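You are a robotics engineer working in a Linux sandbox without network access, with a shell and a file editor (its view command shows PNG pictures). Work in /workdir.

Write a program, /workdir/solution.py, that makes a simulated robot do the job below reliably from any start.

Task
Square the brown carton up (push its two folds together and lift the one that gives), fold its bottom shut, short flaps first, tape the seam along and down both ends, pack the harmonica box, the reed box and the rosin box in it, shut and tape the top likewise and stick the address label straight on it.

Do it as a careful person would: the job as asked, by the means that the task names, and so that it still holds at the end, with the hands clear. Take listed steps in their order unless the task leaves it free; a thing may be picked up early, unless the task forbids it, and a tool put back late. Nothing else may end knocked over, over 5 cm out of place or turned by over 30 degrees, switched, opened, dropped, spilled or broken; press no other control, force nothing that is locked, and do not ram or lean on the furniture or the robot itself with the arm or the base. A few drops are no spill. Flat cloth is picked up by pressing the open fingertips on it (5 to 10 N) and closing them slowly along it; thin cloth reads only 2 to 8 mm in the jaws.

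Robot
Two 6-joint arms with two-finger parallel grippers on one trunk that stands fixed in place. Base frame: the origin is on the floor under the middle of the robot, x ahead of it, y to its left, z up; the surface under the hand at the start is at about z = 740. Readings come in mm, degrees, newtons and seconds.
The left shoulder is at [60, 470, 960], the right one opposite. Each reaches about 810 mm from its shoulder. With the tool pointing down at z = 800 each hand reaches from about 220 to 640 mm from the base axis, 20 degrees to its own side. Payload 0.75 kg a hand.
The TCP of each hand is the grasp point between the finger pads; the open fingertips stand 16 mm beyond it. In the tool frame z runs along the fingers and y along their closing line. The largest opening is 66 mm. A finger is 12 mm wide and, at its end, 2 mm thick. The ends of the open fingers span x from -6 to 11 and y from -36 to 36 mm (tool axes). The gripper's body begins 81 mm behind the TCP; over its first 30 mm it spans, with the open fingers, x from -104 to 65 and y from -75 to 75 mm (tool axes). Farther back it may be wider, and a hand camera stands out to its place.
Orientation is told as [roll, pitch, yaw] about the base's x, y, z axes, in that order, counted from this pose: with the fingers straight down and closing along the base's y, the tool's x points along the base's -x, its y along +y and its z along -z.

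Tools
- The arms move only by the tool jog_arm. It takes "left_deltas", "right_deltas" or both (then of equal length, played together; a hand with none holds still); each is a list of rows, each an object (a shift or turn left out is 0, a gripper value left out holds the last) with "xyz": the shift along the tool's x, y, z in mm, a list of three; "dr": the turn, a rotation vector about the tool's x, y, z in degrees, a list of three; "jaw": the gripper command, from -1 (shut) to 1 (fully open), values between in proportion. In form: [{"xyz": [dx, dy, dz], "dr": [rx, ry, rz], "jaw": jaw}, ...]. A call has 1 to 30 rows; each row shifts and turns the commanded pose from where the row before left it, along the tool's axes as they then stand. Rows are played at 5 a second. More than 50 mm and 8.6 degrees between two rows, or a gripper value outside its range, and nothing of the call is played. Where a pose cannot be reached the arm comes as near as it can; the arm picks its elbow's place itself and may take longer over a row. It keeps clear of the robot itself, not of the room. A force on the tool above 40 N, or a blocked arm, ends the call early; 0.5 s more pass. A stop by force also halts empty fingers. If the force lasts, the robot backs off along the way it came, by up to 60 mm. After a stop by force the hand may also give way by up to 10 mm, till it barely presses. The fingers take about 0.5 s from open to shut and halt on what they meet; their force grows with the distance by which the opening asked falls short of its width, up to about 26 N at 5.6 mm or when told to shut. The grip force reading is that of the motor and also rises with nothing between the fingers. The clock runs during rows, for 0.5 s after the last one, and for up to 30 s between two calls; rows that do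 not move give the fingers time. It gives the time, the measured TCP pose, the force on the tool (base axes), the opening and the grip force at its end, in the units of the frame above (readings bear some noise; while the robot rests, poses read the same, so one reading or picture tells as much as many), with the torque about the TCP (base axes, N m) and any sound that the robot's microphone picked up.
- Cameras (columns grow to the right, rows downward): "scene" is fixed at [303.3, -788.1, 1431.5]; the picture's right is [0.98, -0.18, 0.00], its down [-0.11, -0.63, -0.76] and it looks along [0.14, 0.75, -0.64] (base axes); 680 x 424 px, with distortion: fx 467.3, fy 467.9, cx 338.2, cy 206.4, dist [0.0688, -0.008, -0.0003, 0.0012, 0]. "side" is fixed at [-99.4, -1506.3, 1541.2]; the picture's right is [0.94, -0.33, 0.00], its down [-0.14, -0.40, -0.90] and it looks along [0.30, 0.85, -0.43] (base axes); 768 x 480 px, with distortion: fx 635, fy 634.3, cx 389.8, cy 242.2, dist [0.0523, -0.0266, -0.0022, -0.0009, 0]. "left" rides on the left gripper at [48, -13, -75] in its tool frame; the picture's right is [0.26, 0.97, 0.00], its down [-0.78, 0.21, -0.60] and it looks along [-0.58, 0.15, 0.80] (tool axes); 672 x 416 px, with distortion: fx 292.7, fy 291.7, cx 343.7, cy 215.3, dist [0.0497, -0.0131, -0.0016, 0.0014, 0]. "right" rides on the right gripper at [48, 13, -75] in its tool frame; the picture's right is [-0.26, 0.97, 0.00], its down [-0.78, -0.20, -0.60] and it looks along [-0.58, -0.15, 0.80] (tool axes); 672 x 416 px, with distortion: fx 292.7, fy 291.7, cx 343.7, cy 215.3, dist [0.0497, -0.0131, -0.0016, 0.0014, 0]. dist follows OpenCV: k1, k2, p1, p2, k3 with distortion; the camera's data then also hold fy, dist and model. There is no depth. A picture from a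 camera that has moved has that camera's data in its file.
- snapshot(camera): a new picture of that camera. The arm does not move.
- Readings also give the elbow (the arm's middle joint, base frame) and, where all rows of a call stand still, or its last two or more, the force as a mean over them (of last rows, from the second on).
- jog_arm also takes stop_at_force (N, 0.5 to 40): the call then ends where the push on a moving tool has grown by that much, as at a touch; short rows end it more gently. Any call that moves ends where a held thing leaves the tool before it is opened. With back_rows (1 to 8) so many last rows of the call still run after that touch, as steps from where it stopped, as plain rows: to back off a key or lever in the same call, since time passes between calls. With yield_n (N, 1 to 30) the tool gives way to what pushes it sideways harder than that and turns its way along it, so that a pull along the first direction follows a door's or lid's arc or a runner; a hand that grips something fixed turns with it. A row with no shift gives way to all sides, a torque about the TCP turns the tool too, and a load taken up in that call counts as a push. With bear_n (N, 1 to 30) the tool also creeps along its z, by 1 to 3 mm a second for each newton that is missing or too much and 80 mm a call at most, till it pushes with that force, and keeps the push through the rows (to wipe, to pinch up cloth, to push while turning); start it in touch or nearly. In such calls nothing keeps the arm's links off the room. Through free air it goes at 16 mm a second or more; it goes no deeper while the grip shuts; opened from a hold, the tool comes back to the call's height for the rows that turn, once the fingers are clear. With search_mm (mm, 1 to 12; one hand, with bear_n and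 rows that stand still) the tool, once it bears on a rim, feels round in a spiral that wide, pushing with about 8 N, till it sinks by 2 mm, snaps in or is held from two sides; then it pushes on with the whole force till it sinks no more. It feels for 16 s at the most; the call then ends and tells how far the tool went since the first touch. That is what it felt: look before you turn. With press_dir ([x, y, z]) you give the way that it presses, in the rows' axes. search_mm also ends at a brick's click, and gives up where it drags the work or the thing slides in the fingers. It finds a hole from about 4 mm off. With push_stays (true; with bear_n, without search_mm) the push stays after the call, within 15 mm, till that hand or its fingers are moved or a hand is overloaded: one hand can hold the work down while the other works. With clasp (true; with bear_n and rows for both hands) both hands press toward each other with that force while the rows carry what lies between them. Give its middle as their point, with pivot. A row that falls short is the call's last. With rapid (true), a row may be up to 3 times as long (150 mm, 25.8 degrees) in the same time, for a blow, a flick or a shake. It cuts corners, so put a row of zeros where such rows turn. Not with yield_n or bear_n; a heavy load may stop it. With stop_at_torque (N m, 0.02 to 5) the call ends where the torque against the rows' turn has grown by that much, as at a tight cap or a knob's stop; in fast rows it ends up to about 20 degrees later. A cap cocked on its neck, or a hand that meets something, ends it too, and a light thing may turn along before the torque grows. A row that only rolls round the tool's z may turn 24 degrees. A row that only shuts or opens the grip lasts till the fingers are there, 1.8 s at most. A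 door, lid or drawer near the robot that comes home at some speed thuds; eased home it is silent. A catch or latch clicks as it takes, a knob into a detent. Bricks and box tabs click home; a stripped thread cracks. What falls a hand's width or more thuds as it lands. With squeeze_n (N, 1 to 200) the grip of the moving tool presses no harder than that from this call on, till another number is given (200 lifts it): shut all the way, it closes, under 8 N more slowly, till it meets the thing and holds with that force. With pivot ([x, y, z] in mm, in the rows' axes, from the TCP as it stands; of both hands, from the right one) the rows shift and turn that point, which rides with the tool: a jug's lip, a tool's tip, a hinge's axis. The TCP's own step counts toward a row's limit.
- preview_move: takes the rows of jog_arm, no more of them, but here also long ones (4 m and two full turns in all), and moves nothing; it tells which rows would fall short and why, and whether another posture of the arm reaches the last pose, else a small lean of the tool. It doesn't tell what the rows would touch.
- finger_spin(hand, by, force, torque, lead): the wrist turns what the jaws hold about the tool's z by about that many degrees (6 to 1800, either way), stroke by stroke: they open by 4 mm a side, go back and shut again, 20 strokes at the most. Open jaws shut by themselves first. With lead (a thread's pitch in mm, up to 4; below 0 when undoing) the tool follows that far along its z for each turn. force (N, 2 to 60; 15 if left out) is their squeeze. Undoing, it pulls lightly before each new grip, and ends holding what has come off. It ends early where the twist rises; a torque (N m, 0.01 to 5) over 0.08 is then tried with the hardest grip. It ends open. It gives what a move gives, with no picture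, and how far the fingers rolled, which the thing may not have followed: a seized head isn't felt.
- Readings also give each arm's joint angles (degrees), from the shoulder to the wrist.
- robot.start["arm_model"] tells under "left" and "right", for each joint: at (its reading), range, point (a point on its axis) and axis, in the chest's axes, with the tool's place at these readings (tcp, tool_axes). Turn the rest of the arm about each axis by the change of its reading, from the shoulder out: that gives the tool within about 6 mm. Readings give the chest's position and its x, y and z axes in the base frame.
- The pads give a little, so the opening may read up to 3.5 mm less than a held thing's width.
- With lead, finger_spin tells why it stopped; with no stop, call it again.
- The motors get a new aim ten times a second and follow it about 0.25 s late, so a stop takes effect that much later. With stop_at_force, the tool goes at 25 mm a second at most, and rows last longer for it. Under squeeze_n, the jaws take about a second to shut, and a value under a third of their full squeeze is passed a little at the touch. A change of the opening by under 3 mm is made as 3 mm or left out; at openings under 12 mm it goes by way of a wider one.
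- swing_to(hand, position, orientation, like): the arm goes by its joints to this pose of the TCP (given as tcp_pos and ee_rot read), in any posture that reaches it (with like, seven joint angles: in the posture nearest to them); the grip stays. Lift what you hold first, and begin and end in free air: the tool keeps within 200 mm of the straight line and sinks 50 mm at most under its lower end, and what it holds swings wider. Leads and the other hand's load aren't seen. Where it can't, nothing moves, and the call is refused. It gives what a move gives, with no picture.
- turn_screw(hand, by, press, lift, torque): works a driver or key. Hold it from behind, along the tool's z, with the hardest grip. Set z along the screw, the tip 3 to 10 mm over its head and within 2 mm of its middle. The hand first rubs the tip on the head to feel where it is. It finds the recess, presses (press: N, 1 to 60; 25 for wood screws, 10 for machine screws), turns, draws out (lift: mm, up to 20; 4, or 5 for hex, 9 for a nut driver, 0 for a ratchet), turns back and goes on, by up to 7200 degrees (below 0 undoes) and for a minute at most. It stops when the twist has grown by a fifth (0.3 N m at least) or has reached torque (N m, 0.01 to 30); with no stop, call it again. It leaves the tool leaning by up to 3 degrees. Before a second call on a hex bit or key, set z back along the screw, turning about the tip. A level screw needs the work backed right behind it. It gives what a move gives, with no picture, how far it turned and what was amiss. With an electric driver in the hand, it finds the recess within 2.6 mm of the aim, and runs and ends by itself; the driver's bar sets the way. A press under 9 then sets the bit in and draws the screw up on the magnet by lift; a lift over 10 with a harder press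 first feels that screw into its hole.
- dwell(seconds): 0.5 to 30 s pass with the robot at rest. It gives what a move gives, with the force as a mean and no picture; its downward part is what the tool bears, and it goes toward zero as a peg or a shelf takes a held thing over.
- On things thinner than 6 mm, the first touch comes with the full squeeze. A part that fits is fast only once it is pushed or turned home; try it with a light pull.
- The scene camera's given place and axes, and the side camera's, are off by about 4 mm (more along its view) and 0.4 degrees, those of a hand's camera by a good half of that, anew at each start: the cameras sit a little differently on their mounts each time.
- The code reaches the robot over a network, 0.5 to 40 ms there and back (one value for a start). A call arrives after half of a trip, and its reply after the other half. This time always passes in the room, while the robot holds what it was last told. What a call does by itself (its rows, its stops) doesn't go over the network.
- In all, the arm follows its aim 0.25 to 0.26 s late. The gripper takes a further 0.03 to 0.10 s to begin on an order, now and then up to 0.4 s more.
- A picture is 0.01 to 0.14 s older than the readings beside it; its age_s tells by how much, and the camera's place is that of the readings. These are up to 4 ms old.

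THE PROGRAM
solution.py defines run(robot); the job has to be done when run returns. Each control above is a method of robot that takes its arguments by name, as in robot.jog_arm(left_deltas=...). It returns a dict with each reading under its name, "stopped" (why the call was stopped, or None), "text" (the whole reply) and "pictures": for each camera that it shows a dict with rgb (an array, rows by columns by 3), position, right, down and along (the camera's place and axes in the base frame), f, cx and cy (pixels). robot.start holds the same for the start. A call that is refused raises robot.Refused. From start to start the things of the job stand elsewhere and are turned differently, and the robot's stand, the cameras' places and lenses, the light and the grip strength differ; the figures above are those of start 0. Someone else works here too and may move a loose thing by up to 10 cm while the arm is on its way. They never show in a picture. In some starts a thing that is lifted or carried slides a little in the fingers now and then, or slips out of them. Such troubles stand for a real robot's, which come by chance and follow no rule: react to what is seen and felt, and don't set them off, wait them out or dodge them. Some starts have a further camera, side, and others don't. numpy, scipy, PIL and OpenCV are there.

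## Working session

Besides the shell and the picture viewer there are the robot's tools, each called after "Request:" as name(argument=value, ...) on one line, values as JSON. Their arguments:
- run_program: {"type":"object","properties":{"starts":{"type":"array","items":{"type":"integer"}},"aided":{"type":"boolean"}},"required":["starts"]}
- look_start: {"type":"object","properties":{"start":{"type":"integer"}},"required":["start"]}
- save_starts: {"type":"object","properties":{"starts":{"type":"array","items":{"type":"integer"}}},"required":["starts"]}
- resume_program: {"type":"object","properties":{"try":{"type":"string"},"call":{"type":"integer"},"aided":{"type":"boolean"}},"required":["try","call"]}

Start 0 reads:
clock: 0.0
left_tcp_pos: [340.7, 90.9, 975.9]
left_ee_rot: [1.0, 0.9, -0.3]
left_force: [0.0, 0.3, -0.1]
left_moment: [0.06, 0.06, 0.04]
left_finger_gap: 66.1
left_grasp_force: 0.1
left_joint angles: [53.4, 24.4, 0.0, 72.0, 0.1, 85.0, 53.1]
left_elbow: [166.0, 327.0, 1208.9]
right_tcp_pos: [454.8, -336.5, 1002.6]
right_ee_rot: [-0.4, 1.1, 0.1]
right_force: [0.4, -0.6, -0.3]
right_moment: [-0.04, 0.02, 0.0]
right_finger_gap: 66.1
right_grasp_force: 0.1
right_joint angles: [18.7, 12.6, 0.0, 84.6, 0.0, 84.0, 18.5]
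right_elbow: [177.1, -429.8, 1239.9]
chest position: [-0.1, 0.2, 959.8]
chest axes: [[1.0, 0.0, 0.0], [0.0, 1.0, 0.0], [0.0, 0.0, 1.0]]
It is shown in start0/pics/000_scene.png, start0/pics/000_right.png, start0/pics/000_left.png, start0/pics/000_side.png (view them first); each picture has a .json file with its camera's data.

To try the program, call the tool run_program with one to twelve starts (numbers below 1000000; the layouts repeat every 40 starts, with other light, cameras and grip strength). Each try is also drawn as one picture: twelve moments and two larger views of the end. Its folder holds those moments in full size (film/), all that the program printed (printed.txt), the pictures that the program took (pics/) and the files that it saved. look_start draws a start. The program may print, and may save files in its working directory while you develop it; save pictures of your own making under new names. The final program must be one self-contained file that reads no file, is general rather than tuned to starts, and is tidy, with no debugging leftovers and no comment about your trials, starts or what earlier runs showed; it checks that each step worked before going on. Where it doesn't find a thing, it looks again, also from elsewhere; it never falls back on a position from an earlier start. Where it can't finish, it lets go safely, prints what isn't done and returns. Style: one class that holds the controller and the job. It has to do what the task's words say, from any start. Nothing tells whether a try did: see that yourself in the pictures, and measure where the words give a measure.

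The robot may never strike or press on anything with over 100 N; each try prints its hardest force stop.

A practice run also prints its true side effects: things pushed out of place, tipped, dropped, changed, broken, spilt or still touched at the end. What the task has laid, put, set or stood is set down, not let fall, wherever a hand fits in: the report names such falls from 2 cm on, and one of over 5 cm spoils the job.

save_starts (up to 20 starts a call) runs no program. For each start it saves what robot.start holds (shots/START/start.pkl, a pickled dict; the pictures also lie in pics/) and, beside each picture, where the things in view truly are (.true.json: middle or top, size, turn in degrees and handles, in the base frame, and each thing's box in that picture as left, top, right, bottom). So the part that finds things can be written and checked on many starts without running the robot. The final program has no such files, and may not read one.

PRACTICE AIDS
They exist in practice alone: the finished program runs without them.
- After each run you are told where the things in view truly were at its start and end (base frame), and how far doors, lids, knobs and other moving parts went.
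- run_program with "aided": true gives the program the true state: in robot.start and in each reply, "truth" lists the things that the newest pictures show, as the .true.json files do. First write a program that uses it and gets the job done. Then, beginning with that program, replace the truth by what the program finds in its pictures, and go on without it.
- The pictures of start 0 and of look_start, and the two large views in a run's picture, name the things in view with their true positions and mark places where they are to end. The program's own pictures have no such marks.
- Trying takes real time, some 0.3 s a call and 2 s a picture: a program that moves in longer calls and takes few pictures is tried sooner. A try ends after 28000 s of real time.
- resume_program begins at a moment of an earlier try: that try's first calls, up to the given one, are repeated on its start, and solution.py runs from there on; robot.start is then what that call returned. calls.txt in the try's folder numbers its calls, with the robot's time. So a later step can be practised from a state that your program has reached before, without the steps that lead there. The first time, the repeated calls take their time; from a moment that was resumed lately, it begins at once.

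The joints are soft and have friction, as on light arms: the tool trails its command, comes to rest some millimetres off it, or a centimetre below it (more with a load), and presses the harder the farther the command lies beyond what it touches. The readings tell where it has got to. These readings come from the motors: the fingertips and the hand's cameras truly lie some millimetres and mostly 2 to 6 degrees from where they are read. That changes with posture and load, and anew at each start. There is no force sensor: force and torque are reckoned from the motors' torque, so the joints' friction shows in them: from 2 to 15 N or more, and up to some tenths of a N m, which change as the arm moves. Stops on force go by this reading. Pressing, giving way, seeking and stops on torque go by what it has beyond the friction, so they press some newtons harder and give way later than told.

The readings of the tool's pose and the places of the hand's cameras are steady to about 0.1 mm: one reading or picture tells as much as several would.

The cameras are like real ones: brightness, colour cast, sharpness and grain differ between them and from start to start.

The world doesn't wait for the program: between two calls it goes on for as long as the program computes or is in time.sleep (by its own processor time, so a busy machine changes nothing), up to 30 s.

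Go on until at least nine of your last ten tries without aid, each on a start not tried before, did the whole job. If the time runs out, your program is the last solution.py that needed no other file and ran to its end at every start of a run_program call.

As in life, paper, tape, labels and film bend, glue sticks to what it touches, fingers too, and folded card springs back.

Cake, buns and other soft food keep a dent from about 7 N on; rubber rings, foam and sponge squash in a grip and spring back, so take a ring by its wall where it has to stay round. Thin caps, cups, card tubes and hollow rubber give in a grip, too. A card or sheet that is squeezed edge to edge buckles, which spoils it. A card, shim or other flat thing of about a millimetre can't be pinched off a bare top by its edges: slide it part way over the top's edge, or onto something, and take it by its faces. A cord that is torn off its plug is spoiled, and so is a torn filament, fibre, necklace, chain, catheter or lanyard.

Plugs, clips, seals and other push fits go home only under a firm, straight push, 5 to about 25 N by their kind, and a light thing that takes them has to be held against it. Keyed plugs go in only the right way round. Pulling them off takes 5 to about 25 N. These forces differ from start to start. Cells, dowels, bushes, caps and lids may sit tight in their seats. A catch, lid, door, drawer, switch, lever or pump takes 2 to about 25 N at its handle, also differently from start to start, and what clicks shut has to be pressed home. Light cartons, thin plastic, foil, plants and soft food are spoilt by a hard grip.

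```bash
cd /workdir; ls -laR . | head -60; nproc; free -g; python3 -V
```

```text
.:
total 16
drwxr-xr-x  4 agent agent 4096 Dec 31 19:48 .
drwxr-xr-x 22 root  root  4096 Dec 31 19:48 ..
drwxr-xr-x  2 agent agent 4096 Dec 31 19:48 pics
drwxr-xr-x  3 agent agent 4096 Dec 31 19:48 start0

./pics:
total 8
drwxr-xr-x 2 agent agent 4096 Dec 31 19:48 .
drwxr-xr-x 4 agent agent 4096 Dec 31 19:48 ..

./start0:
total 12
drwxr-xr-x 3 agent agent 4096 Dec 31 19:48 .
drwxr-xr-x 4 agent agent 4096 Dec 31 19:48 ..
drwxr-xr-x 2 agent agent 4096 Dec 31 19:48 pics

./start0/pics:
total 1568
drwxr-xr-x 2 agent agent   4096 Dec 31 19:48 .
drwxr-xr-x 3 agent agent   4096 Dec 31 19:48 ..
-rw-r--r-- 1 agent agent    274 Jan  1  1970 000_left.json
-rw-r--r-- 1 agent agent 325051 Jan  1  1970 000_left.png
-rw-r--r-- 1 agent agent    278 Jan  1  1970 000_right.json
-rw-r--r-- 1 agent agent 374489 Jan  1  1970 000_right.png
-rw-r--r-- 1 agent agent    274 Jan  1  1970 000_scene.json
-rw-r--r-- 1 agent agent 380117 Jan  1  1970 000_scene.png
-rw-r--r-- 1 agent agent    276 Jan  1  1970 000_side.json
-rw-r--r-- 1 agent agent 493722 Jan  1  1970 000_side.png
2
               total        used        free      shared  buff/cache   available
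Mem:               3           0           3           0           0           3
Swap:              0           0           0
Python 3.13.15
```

View /workdir/start0/pics/000_scene.png

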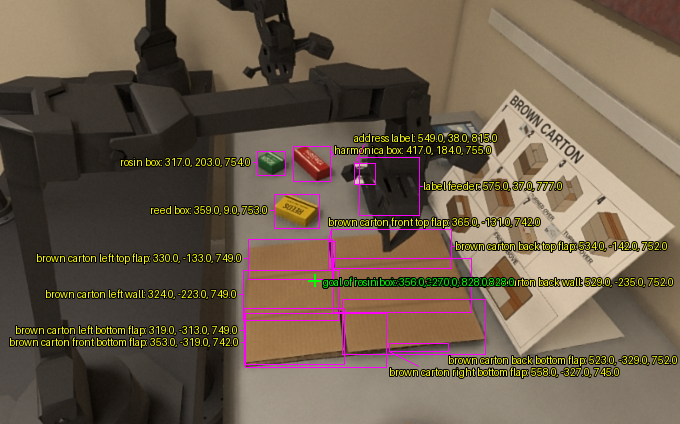

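View /workdir/start0/pics/000_right.png

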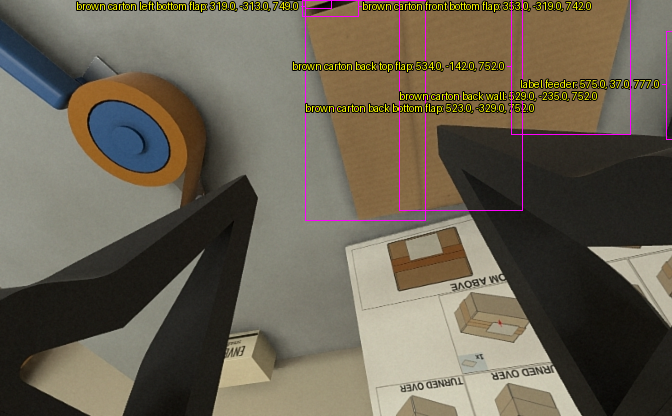

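View /workdir/start0/pics/000_left.png

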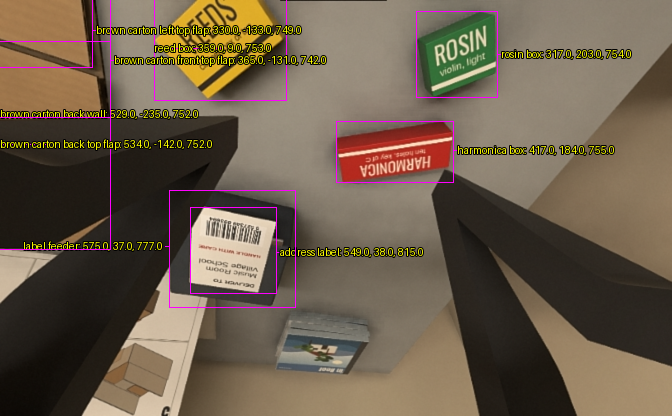

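View /workdir/start0/pics/000_side.png

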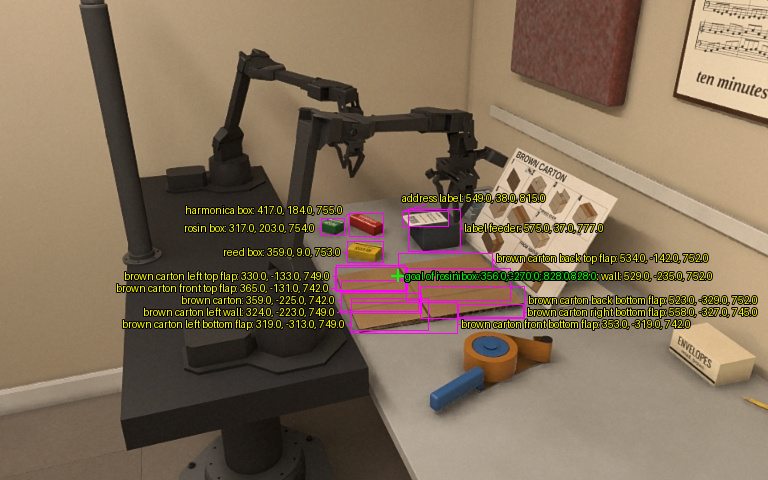

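Request:
save_starts(starts=[0,1,2,3,4,5,6,7,8,9,10,11,12,13,14,15,16,17,18,19])

```text
shots/0: start.pkl, pics/000_scene.true.json, pics/000_right.true.json, pics/000_left.true.json, pics/000_side.true.json
shots/1: start.pkl, pics/000_scene.true.json, pics/000_right.true.json, pics/000_left.true.json, pics/000_side.true.json
shots/2: start.pkl, pics/000_scene.true.json, pics/000_right.true.json, pics/000_left.true.json, pics/000_side.true.json
shots/3: start.pkl, pics/000_scene.true.json, pics/000_right.true.json, pics/000_left.true.json, pics/000_side.true.json
shots/4: start.pkl, pics/000_scene.true.json, pics/000_right.true.json, pics/000_left.true.json, pics/000_side.true.json
shots/5: start.pkl, pics/000_scene.true.json, pics/000_right.true.json, pics/000_left.true.json, pics/000_side.true.json
shots/6: start.pkl, pics/000_scene.true.json, pics/000_right.true.json, pics/000_left.true.json, pics/000_side.true.json
shots/7: start.pkl, pics/000_scene.true.json, pics/000_right.true.json, pics/000_left.true.json, pics/000_side.true.json
shots/8: start.pkl, pics/000_scene.true.json, pics/000_right.true.json, pics/000_left.true.json, pics/000_side.true.json
shots/9: start.pkl, pics/000_scene.true.json, pics/000_right.true.json, pics/000_left.true.json, pics/000_side.true.json
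shots/10: start.pkl, pics/000_scene.true.json, pics/000_right.true.json, pics/000_left.true.json, pics/000_side.true.json
shots/11: start.pkl, pics/000_scene.true.json, pics/000_right.true.json, pics/000_left.true.json, pics/000_side.true.json
shots/12: start.pkl, pics/000_scene.true.json, pics/000_right.true.json, pics/000_left.true.json, pics/000_side.true.json
shots/13: start.pkl, pics/000_scene.true.json, pics/000_right.true.json, pics/000_left.true.json, pics/000_side.true.json
shots/14: start.pkl, pics/000_scene.true.json, pics/000_right.true.json, pics/000_left.true.json, pics/000_side.true.json
shots/15: start.pkl, pics/000_scene.true.json, pics/000_right.true.json, pics/000_left.true.json, pics/000_side.true.json
shots/16: start.pkl, pics/000_scene.true.json, pics/000_right.true.json, pics/000_left.true.json, pics/000_side.true.json
shots/17: start.pkl, pics/000_scene.true.json, pics/000_right.true.json, pics/000_left.true.json, pics/000_side.true.json
shots/18: start.pkl, pics/000_scene.true.json, pics/000_right.true.json, pics/000_left.true.json, pics/000_side.true.json
shots/19: start.pkl, pics/000_scene.true.json, pics/000_right.true.json, pics/000_left.true.json, pics/000_side.true.json
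```

```bash
cd /workdir; cat start0/pics/*.json; python3 -c "import numpy, scipy, cv2, PIL; print(numpy.__version__, scipy.__version__, cv2.__version__, PIL.__version__)"; pip list 2>/dev/null
```

```text
{"position": [294.1, 76.9, 1050.8], "right": [-0.2518, 0.9675, 0.0203], "down": [0.7854, 0.1921, 0.5884], "along": [0.5655, 0.1642, -0.8083], "f": 292.7, "cx": 343.7, "cy": 215.3, "fy": 291.7, "dist": [0.0497, -0.0131, -0.0016, 0.0014, 0], "model": "radial", "age_s": 0.018}{"position": [408.4, -323.5, 1078.1], "right": [0.2536, 0.9672, -0.0118], "down": [0.7874, -0.1993, 0.5834], "along": [0.5619, -0.1572, -0.8121], "f": 292.7, "cx": 343.7, "cy": 215.3, "fy": 291.7, "dist": [0.0497, -0.0131, -0.0016, 0.0014, 0], "model": "radial", "age_s": 0.031}{"position": [303.3, -788.1, 1431.5], "right": [0.9842, -0.177, 0.0], "down": [-0.1141, -0.6346, -0.7643], "along": [0.1353, 0.7523, -0.6448], "f": 467.3, "cx": 338.2, "cy": 206.4, "fy": 467.9, "dist": [0.0688, -0.008, -0.0003, 0.0012, 0], "model": "radial", "age_s": 0.093}{"position": [-99.4, -1506.3, 1541.2], "right": [0.9428, -0.3332, 0.0], "down": [-0.143, -0.4046, -0.9032], "along": [0.301, 0.8516, -0.4291], "f": 635.0, "cx": 389.8, "cy": 242.2, "fy": 634.3, "dist": [0.0523, -0.0266, -0.0022, -0.0009, 0], "model": "radial", "age_s": 0.092}2.3.5 1.16.1 4.12.0 12.3.0
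```

Request:
save_starts(starts=[20,21,22,23,24,25,26,27,28,29,30,31,32,33,34,35,36,37,38,39])

```text
shots/20: start.pkl, pics/000_scene.true.json, pics/000_right.true.json, pics/000_left.true.json, pics/000_side.true.json
shots/21: start.pkl, pics/000_scene.true.json, pics/000_right.true.json, pics/000_left.true.json, pics/000_side.true.json
shots/22: start.pkl, pics/000_scene.true.json, pics/000_right.true.json, pics/000_left.true.json, pics/000_side.true.json
shots/23: start.pkl, pics/000_scene.true.json, pics/000_right.true.json, pics/000_left.true.json, pics/000_side.true.json
shots/24: start.pkl, pics/000_scene.true.json, pics/000_right.true.json, pics/000_left.true.json, pics/000_side.true.json
shots/25: start.pkl, pics/000_scene.true.json, pics/000_right.true.json, pics/000_left.true.json, pics/000_side.true.json
shots/26: start.pkl, pics/000_scene.true.json, pics/000_right.true.json, pics/000_left.true.json, pics/000_side.true.json
shots/27: start.pkl, pics/000_scene.true.json, pics/000_right.true.json, pics/000_left.true.json, pics/000_side.true.json
shots/28: start.pkl, pics/000_scene.true.json, pics/000_right.true.json, pics/000_left.true.json, pics/000_side.true.json
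shots/29: start.pkl, pics/000_scene.true.json, pics/000_right.true.json, pics/000_left.true.json, pics/000_side.true.json
shots/30: start.pkl, pics/000_scene.true.json, pics/000_right.true.json, pics/000_left.true.json, pics/000_side.true.json
shots/31: start.pkl, pics/000_scene.true.json, pics/000_right.true.json, pics/000_left.true.json, pics/000_side.true.json
shots/32: start.pkl, pics/000_scene.true.json, pics/000_right.true.json, pics/000_left.true.json, pics/000_side.true.json
shots/33: start.pkl, pics/000_scene.true.json, pics/000_right.true.json, pics/000_left.true.json, pics/000_side.true.json
shots/34: start.pkl, pics/000_scene.true.json, pics/000_right.true.json, pics/000_left.true.json, pics/000_side.true.json
shots/35: start.pkl, pics/000_scene.true.json, pics/000_right.true.json, pics/000_left.true.json, pics/000_side.true.json
shots/36: start.pkl, pics/000_scene.true.json, pics/000_right.true.json, pics/000_left.true.json, pics/000_side.true.json
shots/37: start.pkl, pics/000_scene.true.json, pics/000_right.true.json, pics/000_left.true.json, pics/000_side.true.json
shots/38: start.pkl, pics/000_scene.true.json, pics/000_right.true.json, pics/000_left.true.json, pics/000_side.true.json
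shots/39: start.pkl, pics/000_scene.true.json, pics/000_right.true.json, pics/000_left.true.json, pics/000_side.true.json
```

```bash
cd /workdir; ls shots/0 shots/0/pics; python3 -c "
import json
for c in ['side','scene']:
    d=json.load(open(f'shots/0/pics/000_{c}.true.json'))
    print(type(d))
    if isinstance(d,dict):
        for k,v in d.items(): print(k,v)
    else:
        for v in d: print(v)
    break
"; python3 -c "
import pickle
d=pickle.load(open('shots/0/start.pkl','rb'))
for k,v in d.items():
    if k!='pictures': print(k,v)
print({k:(list(v.keys())) for k,v in d['pictures'].items()})
"
```

```text
shots/0:
pics
start.pkl

shots/0/pics:
000_left.json
000_left.png
000_left.true.json
000_right.json
000_right.png
000_right.true.json
000_scene.json
000_scene.png
000_scene.true.json
000_side.json
000_side.png
000_side.true.json
<class 'dict'>
time_s 0.0
things [{'name': 'brown carton', 'centre': [359.0, -225.0, 742.0], 'size': [240.0, 101.0, 4.0], 'yaw': -4.0, 'tilt': 0, 'foot_top_z': [740.0, 743.0], 'box': [341, 293, 421, 313]}, {'name': 'harmonica box', 'centre': [417.0, 184.0, 755.0], 'size': [115.0, 40.0, 30.0], 'yaw': -66.0, 'tilt': 0, 'foot_top_z': [740.0, 770.0], 'box': [349, 213, 383, 236]}, {'name': 'brown carton inside', 'top': [356.0, -270.0, 828.0], 'size': [228.0, 158.0], 'yaw': -4.0}, {'name': 'reed box', 'centre': [359.0, 9.0, 753.0], 'size': [85.0, 52.0, 26.0], 'yaw': 139.0, 'tilt': 0, 'foot_top_z': [740.0, 766.0], 'box': [347, 241, 383, 262]}, {'name': 'rosin box', 'centre': [317.0, 203.0, 754.0], 'size': [55.0, 45.0, 28.0], 'yaw': 127.0, 'tilt': 0, 'foot_top_z': [740.0, 768.0], 'box': [321, 218, 344, 235]}, {'name': 'address label', 'centre': [549.0, 38.0, 815.0], 'size': [76.0, 114.0, 0.0], 'yaw': -92.0, 'tilt': 0, 'foot_top_z': [814.0, 816.0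], 'box': [402, 211, 448, 226]}, {'name': 'brown carton back bottom flap', 'centre': [523.0, -329.0, 752.0], 'handles': [[560.0, -366.0, 752.0]], 'moves': 'turns', 'axis': [1.0, -0.06, 0.0], 'pivot': [526.0, -286.0, 752.0], 'now': 0.0, 'shut_open': [90.0, 0.0], 'box': [420, 286, 524, 318]}, {'name': 'brown carton right bottom flap', 'centre': [558.0, -327.0, 745.0], 'handles': [[529.0, -360.0, 744.0]], 'moves': 'turns', 'axis': [-1.0, 0.06, -0.03], 'pivot': [561.0, -284.0, 745.0], 'now': -0.0, 'shut_open': [90.0, 0.0], 'box': [458, 304, 523, 317]}, {'name': 'brown carton front bottom flap', 'centre': [353.0, -319.0, 742.0], 'handles': [[312.0, -351.0, 742.0]], 'moves': 'turns', 'axis': [-1.0, 0.06, 0.0], 'pivot': [356.0, -276.0, 742.0], 'now': 0.0, 'shut_open': [90.0, 0.0], 'box': [351, 302, 457, 333]}, {'name': 'brown carton back wall', 'centre': [529.0, -235.0, 752.0], 'moves': 'turns', 'axis': [-0.06, -1.0, 0.0], 'pivot': [648.0, -243.0, 750.0], 'now': 178.0, 'shut_open': [90.0, 0.0], 'box': [406, 268, 510, 300]}, {'name': 'brown carton left bottom flap', 'centre': [319.0, -313.0, 749.0], 'handles': [[344.0, -349.0, 750.0]], 'moves': 'turns', 'axis': [1.0, -0.06, 0.03], 'pivot': [321.0, -270.0, 749.0], 'now': 0.0, 'shut_open': [90.0, 0.0], 'box': [351, 298, 428, 330]}, {'name': 'brown carton left wall', 'centre': [324.0, -223.0, 749.0], 'moves': 'turns', 'axis': [-0.06, -1.0, 0.0], 'pivot': [409.0, -228.0, 750.0], 'now': 2.0, 'shut_open': [90.0, 0.0], 'box': [341, 280, 418, 311]}, {'name': 'label feeder', 'centre': [575.0, 37.0, 777.0], 'size': [120.0, 118.0, 75.0], 'yaw': -92.0, 'tilt': 0, 'foot_top_z': [740.0, 815.0], 'box': [408, 209, 460, 251]}, {'name': 'brown carton left top flap', 'centre': [330.0, -133.0, 749.0], 'handles': [[332.0, -98.0, 749.0]], 'moves': 'turns',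 'axis': [-1.0, 0.06, -0.03], 'pivot': [327.0, -176.0, 749.0], 'now': 0.0, 'shut_open': [90.0, 0.0], 'box': [336, 265, 405, 291]}, {'name': 'brown carton front top flap', 'centre': [365.0, -131.0, 742.0], 'handles': [[367.0, -97.0, 742.0]], 'moves': 'turns', 'axis': [1.0, -0.06, 0.0], 'pivot': [362.0, -175.0, 742.0], 'now': 0.0, 'shut_open': [90.0, 0.0], 'box': [335, 267, 407, 290]}, {'name': 'brown carton back top flap', 'centre': [534.0, -142.0, 752.0], 'handles': [[537.0, -107.0, 752.0]], 'moves': 'turns', 'axis': [-1.0, 0.06, 0.0], 'pivot': [532.0, -185.0, 752.0], 'now': 0.0, 'shut_open': [90.0, 0.0], 'box': [398, 253, 492, 279]}]
stopped None
text clock: 0.0
left_tcp_pos: [340.7, 90.9, 975.9]
left_ee_rot: [1.0, 0.9, -0.3]
left_force: [0.0, 0.3, -0.1]
left_moment: [0.06, 0.06, 0.04]
left_finger_gap: 66.1
left_grasp_force: 0.1
left_joint angles: [53.4, 24.4, 0.0, 72.0, 0.1, 85.0, 53.1]
left_elbow: [166.0, 327.0, 1208.9]
right_tcp_pos: [454.8, -336.5, 1002.6]
right_ee_rot: [-0.4, 1.1, 0.1]
right_force: [0.4, -0.6, -0.3]
right_moment: [-0.04, 0.02, 0.0]
right_finger_gap: 66.1
right_grasp_force: 0.1
right_joint angles: [18.7, 12.6, 0.0, 84.6, 0.0, 84.0, 18.5]
right_elbow: [177.1, -429.8, 1239.9]
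chest position: [-0.1, 0.2, 959.8]
chest axes: [[1.0, 0.0, 0.0], [0.0, 1.0, 0.0], [0.0, 0.0, 1.0]]
clock 0.0
left_tcp_pos [340.7, 90.9, 975.9]
left_ee_rot [1.0, 0.9, -0.3]
left_force [0.0, 0.3, -0.1]
left_moment [0.06, 0.06, 0.04]
left_finger_gap 66.1
left_grasp_force 0.1
left_joint angles [53.4, 24.4, 0.0, 72.0, 0.1, 85.0, 53.1]
left_elbow [166.0, 327.0, 1208.9]
right_tcp_pos [454.8, -336.5, 1002.6]
right_ee_rot [-0.4, 1.1, 0.1]
right_force [0.4, -0.6, -0.3]
right_moment [-0.04, 0.02, 0.0]
right_finger_gap 66.1
right_grasp_force 0.1
right_joint angles [18.7, 12.6, 0.0, 84.6, 0.0, 84.0, 18.5]
right_elbow [177.1, -429.8, 1239.9]
chest position [-0.1, 0.2, 959.8]
chest axes [[1.0, 0.0, 0.0], [0.0, 1.0, 0.0], [0.0, 0.0, 1.0]]
arm_model {'left': {'at': [53.41, 24.39, 0.01, 71.96, 0.15, 84.99, 53.08], 'range': [[-175.0, 175.0], [-104.0, 70.0], [0.0, 0.0], [2.0, 178.0], [-175.0, 175.0], [-105.0, 126.0], [-175.0, 175.0]], 'point': [[60.0, 470.0, -48.0], [60.0, 470.0, 0.0], [60.0, 470.0, 0.0], [166.2, 327.0, 248.6], [284.6, 167.4, 226.5], [343.9, 87.6, 215.5], [342.2, 89.4, 110.8]], 'axis': [[0.0, 0.0, -1.0], [0.803, 0.596, 0.0], [0.0, 0.0, 0.0], [0.803, 0.596, 0.0], [-0.5924, 0.798, 0.1106], [0.8028, 0.5963, -0.0026], [0.0159, -0.0172, 0.9997]], 'slides': [False, False, False, False, False, False, False], 'tcp': [340.8, 91.0, 15.8], 'tool_axes': [[-0.9999, 0.0047, 0.0152], [0.005, 0.9998, 0.0171], [-0.0151, 0.0172, -0.9997]]}, 'right': {'at': [18.68, 12.59, 0.0, 84.61, -0.04, 84.04, 18.52], 'range': [[-175.0, 175.0], [-104.0, 70.0], [0.0, 0.0], [2.0, 178.0], [-175.0, 175.0], [-105.0, 126.0], [-175.0, 175.0]], 'point': [[60.0, -470.0, -48.1], [60.0, -470.0, 0.0], [60.0, -470.0, 0.0], [177.0, -430.4, 279.8], [365.0, -366.9, 254.8], [458.9, -335.1, 242.2], [456.8, -335.9, 137.5]],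 'axis': [[0.0, 0.0, 1.0], [-0.3203, 0.9473, 0.0], [0.0, 0.0, 0.0], [-0.3203, 0.9473, 0.0], [0.9398, 0.3178, -0.1252], [-0.3204, 0.9473, -0.0006], [-0.0201, -0.0075, -0.9998]], 'slides': [False, False, False, False, False, False, False], 'tcp': [455.0, -336.6, 42.5], 'tool_axes': [[-0.9998, -0.0021, 0.0194], [-0.0022, 1.0, -0.0074], [-0.0194, -0.0075, -0.9998]]}}
{'scene': ['position', 'right', 'down', 'along', 'f', 'cx', 'cy', 'fy', 'dist', 'model', 'age_s', 'rgb'], 'right': ['position', 'right', 'down', 'along', 'f', 'cx', 'cy', 'fy', 'dist', 'model', 'age_s', 'rgb'], 'left': ['position', 'right', 'down', 'along', 'f', 'cx', 'cy', 'fy', 'dist', 'model', 'age_s', 'rgb'], 'side': ['position', 'right', 'down', 'along', 'f', 'cx', 'cy', 'fy', 'dist', 'model', 'age_s', 'rgb']}
```

```bash
cd /workdir; mkdir -p work; cat > work/mont.py <<'E'
import pickle,sys,numpy as np
from PIL import Image, ImageDraw
def mont(ims,cols,out,scale=1.0,labels=None):
    ims=[i if isinstance(i,Image.Image) else Image.fromarray(i) for i in ims]
    ims=[i.resize((int(i.width*scale),int(i.height*scale)),Image.LANCZOS) for i in ims]
    w=max(i.width for i in ims);h=max(i.height for i in ims)
    rows=(len(ims)+cols-1)//cols
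    M=Image.new('RGB',(w*cols,h*rows))
    for k,i in enumerate(ims):
        M.paste(i,((k%cols)*w,(k//cols)*h))
        if labels: ImageDraw.Draw(M).text(((k%cols)*w+3,(k//cols)*h+3),str(labels[k]),fill=(255,255,0))
    M.save(out)
E
python3 -c "
import sys;sys.path.insert(0,'work')
from mont import *
S=[pickle.load(open(f'shots/{i}/start.pkl','rb')) for i in range(40)]
print([('side' in s['pictures']) for s in S])
mont([s['pictures']['scene']['rgb'] for s in S[:12]],3,'work/m1.png',0.9,list(range(12)))
mont([s['pictures']['side']['rgb'] for s in S[:12] if 'side' in s['pictures']],3,'work/m2.png',0.8,list(range(12)))
im=Image.fromarray(S[0]['pictures']['scene']['rgb']).crop((440,60,680,380));im.resize((240*4,320*4),Image.LANCZOS).save('work/c1.png')
"
```

```text
[True, True, True, True, True, True, True, True, True, True, True, True, True, True, True, True, True, True, True, True, True, True, True, True, True, True, True, True, True, True, True, True, True, True, True, True, True, True, True, True]
```

View /workdir/work/m1.png

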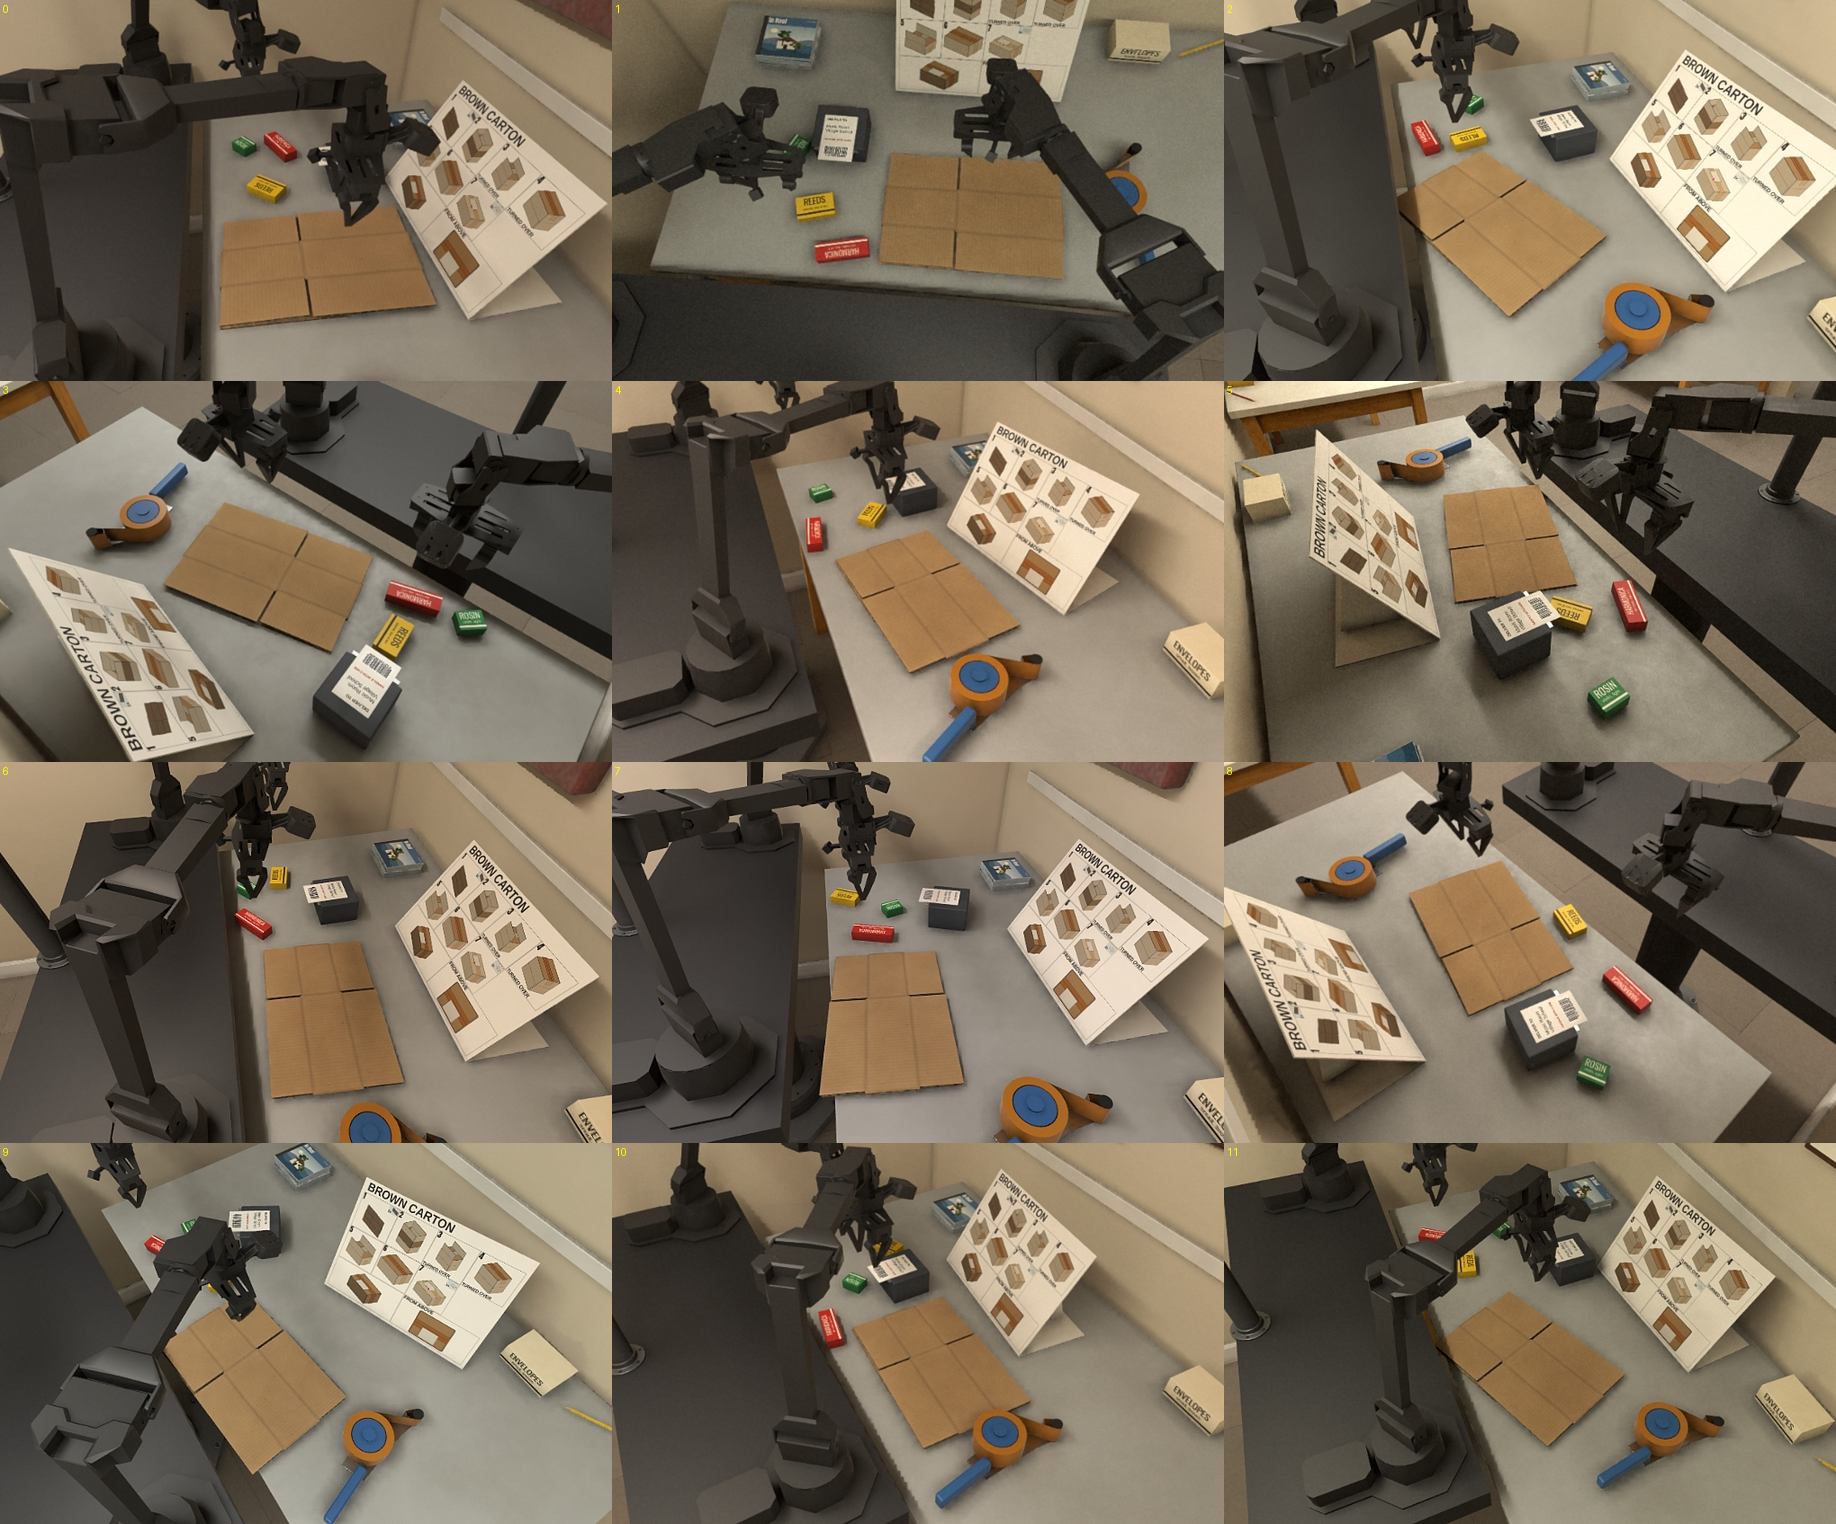

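View /workdir/work/c1.png

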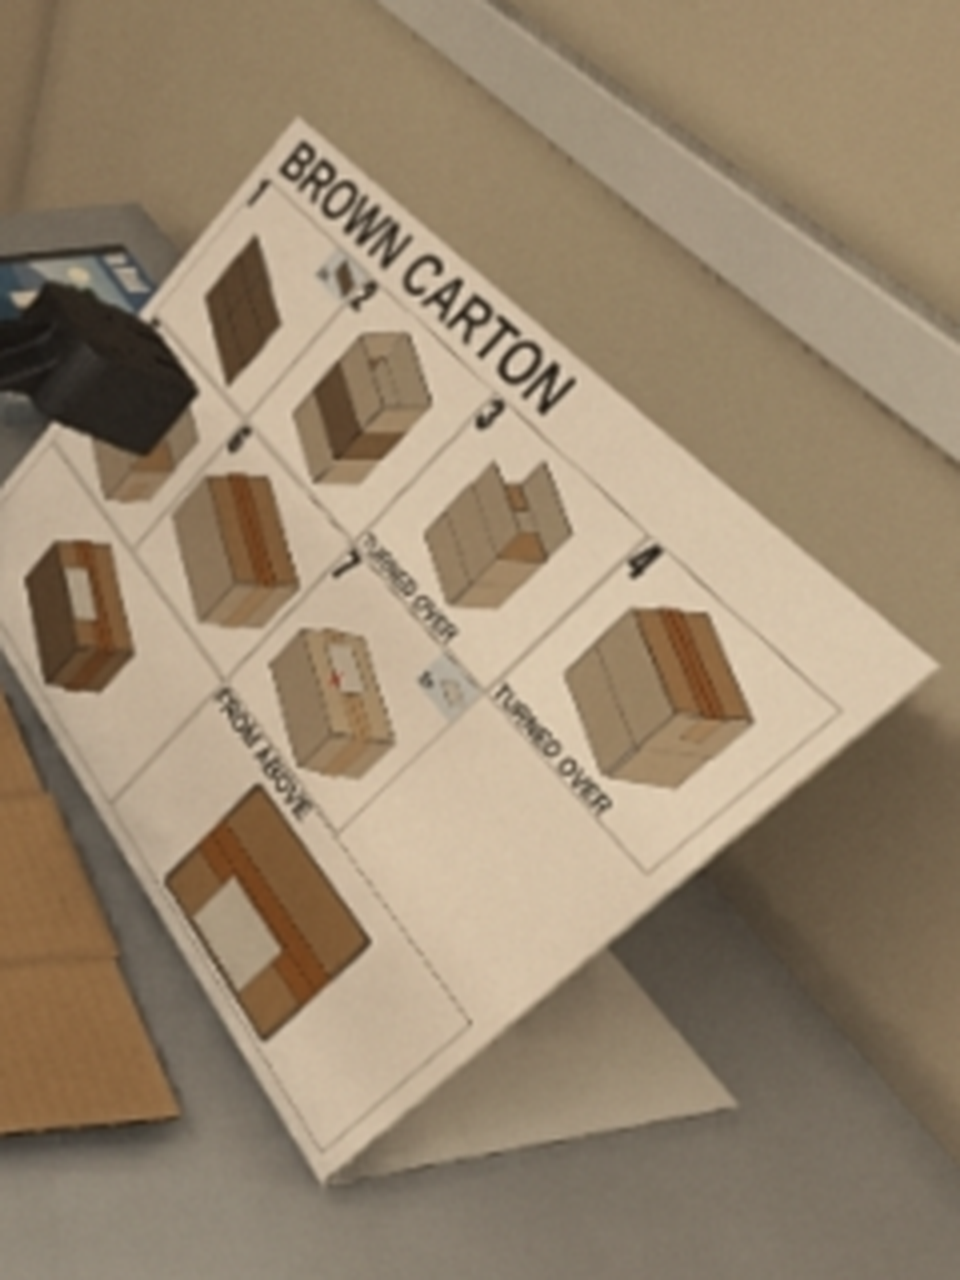

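```bash
cd /workdir; cat > work/tr.py <<'E'
import json,glob
def truth(i):
    T={}
    for c in ['scene','side','left','right']:
        try: d=json.load(open(f'/workdir/shots/{i}/pics/000_{c}.true.json'))
        except: continue
        for t in d['things']: T.setdefault(t['name'],t)
    return T
E
python3 -c "
import sys;sys.path.insert(0,'work')
from tr import *
import pickle
names=set()
for i in range(40):
    T=truth(i); names|=set(T)
    s=pickle.load(open(f'shots/{i}/start.pkl','rb'))
    def f(n):
        t=T.get(n)
        if not t: return '-'
        return '(%d,%d,%d|%d)'%(*t.get('centre',t.get('top')),t.get('yaw',0))
    print(i,f('brown carton'),T['brown carton']['size'],f('brown carton inside'),'H',f('harmonica box'),'Re',f('reed box'),'Ro',f('rosin box'),'L',f('address label'),'F',f('label feeder'),'cam',[int(v) for v in s['pictures']['scene']['position']], T['brown carton']['foot_top_z'])
print(names)
"
```

```text
0 (359,-225,742|-4) [240.0, 101.0, 4.0] (356,-270,828|-4) H (417,184,755|-66) Re (359,9,753|139) Ro (317,203,754|127) L (549,38,815|-92) F (575,37,777|-92) cam [303, -788, 1431] [740.0, 743.0]
1 (390,-165,742|-90) [240.0, 101.0, 4.0] (345,-165,828|-90) H (274,33,755|102) Re (369,109,753|-75) Ro (513,178,754|156) L (520,70,815|-90) F (546,70,777|-90) cam [68, -151, 1732] [740.0, 743.0]
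2 (329,-125,742|-63) [240.0, 101.0, 4.0] (289,-145,828|-63) H (266,123,755|100) Re (372,89,753|-172) Ro (415,247,754|38) L (583,7,815|-87) F - cam [241, -860, 1466] [740.0, 743.0]
3 (394,-198,742|-75) [240.0, 101.0, 4.0] (351,-210,828|-75) H (283,15,755|-73) Re (389,30,753|4) Ro (261,135,754|133) L (521,46,815|-89) F (547,46,777|-89) cam [819, 135, 1587] [740.0, 743.0]
4 (465,-217,742|-82) [240.0, 101.0, 4.0] (421,-223,828|-82) H (288,-7,755|-101) Re (459,28,753|49) Ro (348,186,754|13) L (559,66,815|-87) F - cam [154, -1127, 1582] [740.0, 743.0]
5 (420,-201,742|-107) [240.0, 101.0, 4.0] (378,-188,828|-107) H (273,60,755|-112) Re (393,18,753|-51) Ro (438,209,754|-176) L (500,21,815|-90) F (526,21,777|-90) cam [740, 462, 1415] [740.0, 743.0]
6 (393,-133,742|-95) [240.0, 101.0, 4.0] (349,-130,828|-95) H (253,93,755|-53) Re (359,289,753|78) Ro (255,250,754|-50) L (470,120,815|-90) F (496,120,777|-90) cam [246, -709, 1538] [740.0, 743.0]
7 (390,-241,742|-96) [240.0, 101.0, 4.0] (345,-237,828|-96) H (378,-39,755|162) Re (315,169,753|151) Ro (450,76,754|-164) L (586,23,815|-111) F - cam [321, -939, 1439] [740.0, 743.0]
8 (529,-181,742|-104) [240.0, 101.0, 4.0] (486,-170,828|-104) H (382,89,755|-93) Re (339,-137,753|75) Ro (575,171,754|115) L (572,48,815|-106) F - cam [857, 306, 1595] [740.0, 743.0]
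9 (343,-143,742|-84) [240.0, 101.0, 4.0] (298,-147,828|-84) H (342,228,755|113) Re (429,55,753|45) Ro (440,257,754|-95) L (576,141,815|-122) F - cam [227, -656, 1688] [740.0, 743.0]
10 (428,-179,742|-91) [240.0, 101.0, 4.0] (384,-178,828|-91) H (245,-42,755|81) Re (528,204,753|-65) Ro (372,95,754|122) L (461,35,815|-90) F (487,35,777|-90) cam [-8, -971, 1695] [740.0, 743.0]
11 (352,-204,742|-68) [240.0, 101.0, 4.0] (311,-221,828|-68) H (310,237,755|143) Re (352,98,753|-104) Ro (500,210,754|110) L (594,-19,815|-91) F - cam [95, -984, 1781] [740.0, 743.0]
12 (490,-165,742|-90) [240.0, 101.0, 4.0] (445,-165,828|-90) H (390,198,755|37) Re (483,76,753|9) Ro (496,236,754|71) L (620,70,815|-90) F (646,70,777|-90) cam [116, -771, 1367] [740.0, 743.0]
13 (449,-222,742|-77) [240.0, 101.0, 4.0] (405,-233,828|-77) H (491,194,755|-170) Re (360,1,753|-39) Ro (331,104,754|59) L (564,47,815|-75) F (590,54,777|-75) cam [161, -1103, 1676] [740.0, 743.0]
14 (300,-222,742|-86) [240.0, 101.0, 4.0] (256,-225,828|-86) H (241,19,755|-108) Re (401,-13,753|57) Ro (348,146,754|59) L (581,-91,815|-68) F (605,-81,777|-68) cam [-64, 256, 1632] [740.0, 743.0]
15 (440,-215,742|-90) [240.0, 101.0, 4.0] (395,-215,828|-90) H (330,67,755|-67) Re (442,-11,753|35) Ro (411,188,754|-53) L (570,20,815|-90) F (596,20,777|-90) cam [384, -879, 1428] [740.0, 743.0]
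16 (443,-233,742|-91) [240.0, 101.0, 4.0] (398,-232,828|-91) H (403,53,755|-132) Re (507,-40,753|-87) Ro (458,254,754|-41) L (623,144,815|-108) F - cam [69, -825, 1378] [740.0, 743.0]
17 (442,-244,742|-92) [240.0, 101.0, 4.0] (397,-242,828|-92) H (339,100,755|-163) Re (351,-52,753|53) Ro (450,119,754|-91) L (553,40,815|-84) F (579,43,777|-84) cam [173, -823, 1434] [740.0, 743.0]
18 (390,-215,742|-90) [240.0, 101.0, 4.0] (345,-215,828|-90) H (270,38,755|-37) Re (340,158,753|1) Ro (435,127,754|-170) L (520,20,815|-90) F (546,20,777|-90) cam [136, -819, 1451] [740.0, 743.0]
19 (386,-160,742|-60) [240.0, 101.0, 4.0] (348,-182,828|-60) H (518,321,755|-6) Re (389,234,753|76) Ro (447,55,754|-171) L (564,144,815|-83) F (589,148,777|-83) cam [186, -579, 1650] [740.0, 743.0]
20 (394,-150,742|-72) [240.0, 101.0, 4.0] (352,-163,828|-72) H (299,81,755|-7) Re (608,-93,753|114) Ro (458,267,754|168) L (458,72,815|-76) F (483,79,777|-76) cam [-12, -743, 1335] [740.0, 743.0]
21 (336,-215,742|-77) [240.0, 101.0, 4.0] (293,-225,828|-77) H (221,56,755|-92) Re (308,21,753|-102) Ro (284,197,754|144) L (541,-42,815|-87) F (567,-40,777|-87) cam [787, 246, 1582] [740.0, 743.0]
22 (413,-141,742|-85) [240.0, 101.0, 4.0] (369,-145,828|-85) H (267,99,755|84) Re (358,50,753|-15) Ro (324,234,754|97) L (466,77,815|-89) F (492,77,777|-89) cam [86, 451, 1594] [740.0, 743.0]
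23 (405,-160,742|-97) [240.0, 101.0, 4.0] (361,-155,828|-97) H (375,202,755|177) Re (357,57,753|-93) Ro (447,56,754|113) L (531,84,815|-87) F (557,86,777|-87) cam [168, -781, 1394] [740.0, 743.0]
24 (343,-105,742|-89) [240.0, 101.0, 4.0] (299,-106,828|-89) H (328,81,755|-24) Re (283,217,753|43) Ro (432,255,754|-70) L (580,108,815|-102) F - cam [-174, 465, 1454] [740.0, 743.0]
25 (376,-179,742|-92) [240.0, 101.0, 4.0] (332,-177,828|-92) H (299,127,755|42) Re (388,274,753|-95) Ro (302,17,754|106) L (453,75,815|-98) F (479,71,777|-98) cam [-69, 339, 1567] [740.0, 743.0]
26 (410,-207,742|-94) [240.0, 101.0, 4.0] (365,-205,828|-94) H (298,41,755|-80) Re (372,31,753|-87) Ro (323,176,754|-80) L (477,113,815|-98) F (503,109,777|-98) cam [-492, -784, 1601] [740.0, 743.0]
27 (390,-165,742|-90) [240.0, 101.0, 4.0] (345,-165,828|-90) H (265,127,755|-162) Re (372,116,753|-93) Ro (395,225,754|-97) L (520,70,815|-90) F (546,70,777|-90) cam [150, -849, 1879] [740.0, 743.0]
28 (340,-165,742|-90) [240.0, 101.0, 4.0] (295,-165,828|-90) H (230,163,755|-92) Re (284,16,753|131) Ro (346,199,754|74) L (470,70,815|-90) F (496,70,777|-90) cam [5, 304, 1621] [740.0, 743.0]
29 (331,-181,742|-85) [240.0, 101.0, 4.0] (287,-185,828|-85) H (288,169,755|128) Re (343,44,753|155) Ro (386,225,754|83) L (577,33,815|-68) F - cam [52, -1233, 2175] [740.0, 743.0]
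30 (439,-229,742|-89) [240.0, 101.0, 4.0] (394,-230,828|-89) H (275,165,755|72) Re (409,-23,753|-126) Ro (236,23,754|-133) L (520,27,815|-80) F - cam [-301, 360, 1419] [740.0, 743.0]
31 (346,-191,742|-95) [240.0, 101.0, 4.0] (301,-187,828|-95) H (250,79,755|13) Re (331,168,753|-177) Ro (364,44,754|-78) L (480,115,815|-80) F - cam [-183, 261, 1515] [740.0, 743.0]
32 (477,-244,742|-108) [240.0, 101.0, 4.0] (434,-231,828|-108) H (325,91,755|95) Re (462,22,753|-113) Ro (428,129,754|-124) L (599,49,815|-86) F (625,51,777|-86) cam [239, -865, 1420] [740.0, 743.0]
33 (440,-115,742|-90) [240.0, 101.0, 4.0] (395,-115,828|-90) H (312,242,755|-15) Re (456,59,753|158) Ro (463,234,754|4) L (570,120,815|-90) F - cam [550, -638, 1582] [740.0, 743.0]
34 (348,-150,742|-63) [240.0, 101.0, 4.0] (308,-171,828|-63) H (330,299,755|49) Re (341,135,753|-123) Ro (443,284,754|51) L (454,131,815|-91) F (480,130,777|-91) cam [371, -786, 1456] [740.0, 743.0]
35 (390,-215,742|-90) [240.0, 101.0, 4.0] (345,-215,828|-90) H (269,-7,755|-111) Re (368,-44,753|9) Ro (311,176,754|-73) L (520,20,815|-90) F (546,20,777|-90) cam [281, -875, 1425] [740.0, 743.0]
36 (462,-110,742|-108) [240.0, 101.0, 4.0] (419,-97,828|-108) H (302,166,755|29) Re (261,1,753|15) Ro (426,201,754|4) L (538,112,815|-96) F - cam [764, -707, 1497] [740.0, 743.0]
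37 (411,-188,742|-92) [240.0, 101.0, 4.0] (366,-187,828|-92) H (280,102,755|69) Re (389,73,753|25) Ro (496,231,754|64) L (570,59,815|-111) F (594,50,777|-111) cam [351, -881, 1398] [740.0, 743.0]
38 (440,-215,742|-90) [240.0, 101.0, 4.0] (395,-215,828|-90) H (336,-18,755|33) Re (495,130,753|170) Ro (347,147,754|25) L (570,20,815|-90) F - cam [93, -793, 1428] [740.0, 743.0]
39 (455,-216,742|-172) [240.0, 101.0, 4.0] (449,-172,828|-172) H (336,187,755|-108) Re (233,4,753|94) Ro (426,149,754|-77) L (470,20,815|-90) F (496,20,777|-90) cam [75, -782, 1532] [740.0, 743.0]
{'brown carton left bottom flap', 'brown carton front top flap', 'blue tape gun', 'reed box', 'label feeder', 'brown carton inside', 'brown carton right bottom flap', 'carton leaflet', 'brown carton back wall', 'harmonica box', 'rosin box', 'brown carton back bottom flap', 'brown carton back top flap', 'brown carton left wall', 'brown carton left top flap', 'brown carton right top flap', 'address label', 'brown carton', 'brown carton front bottom flap', 'brown carton right wall'}
```

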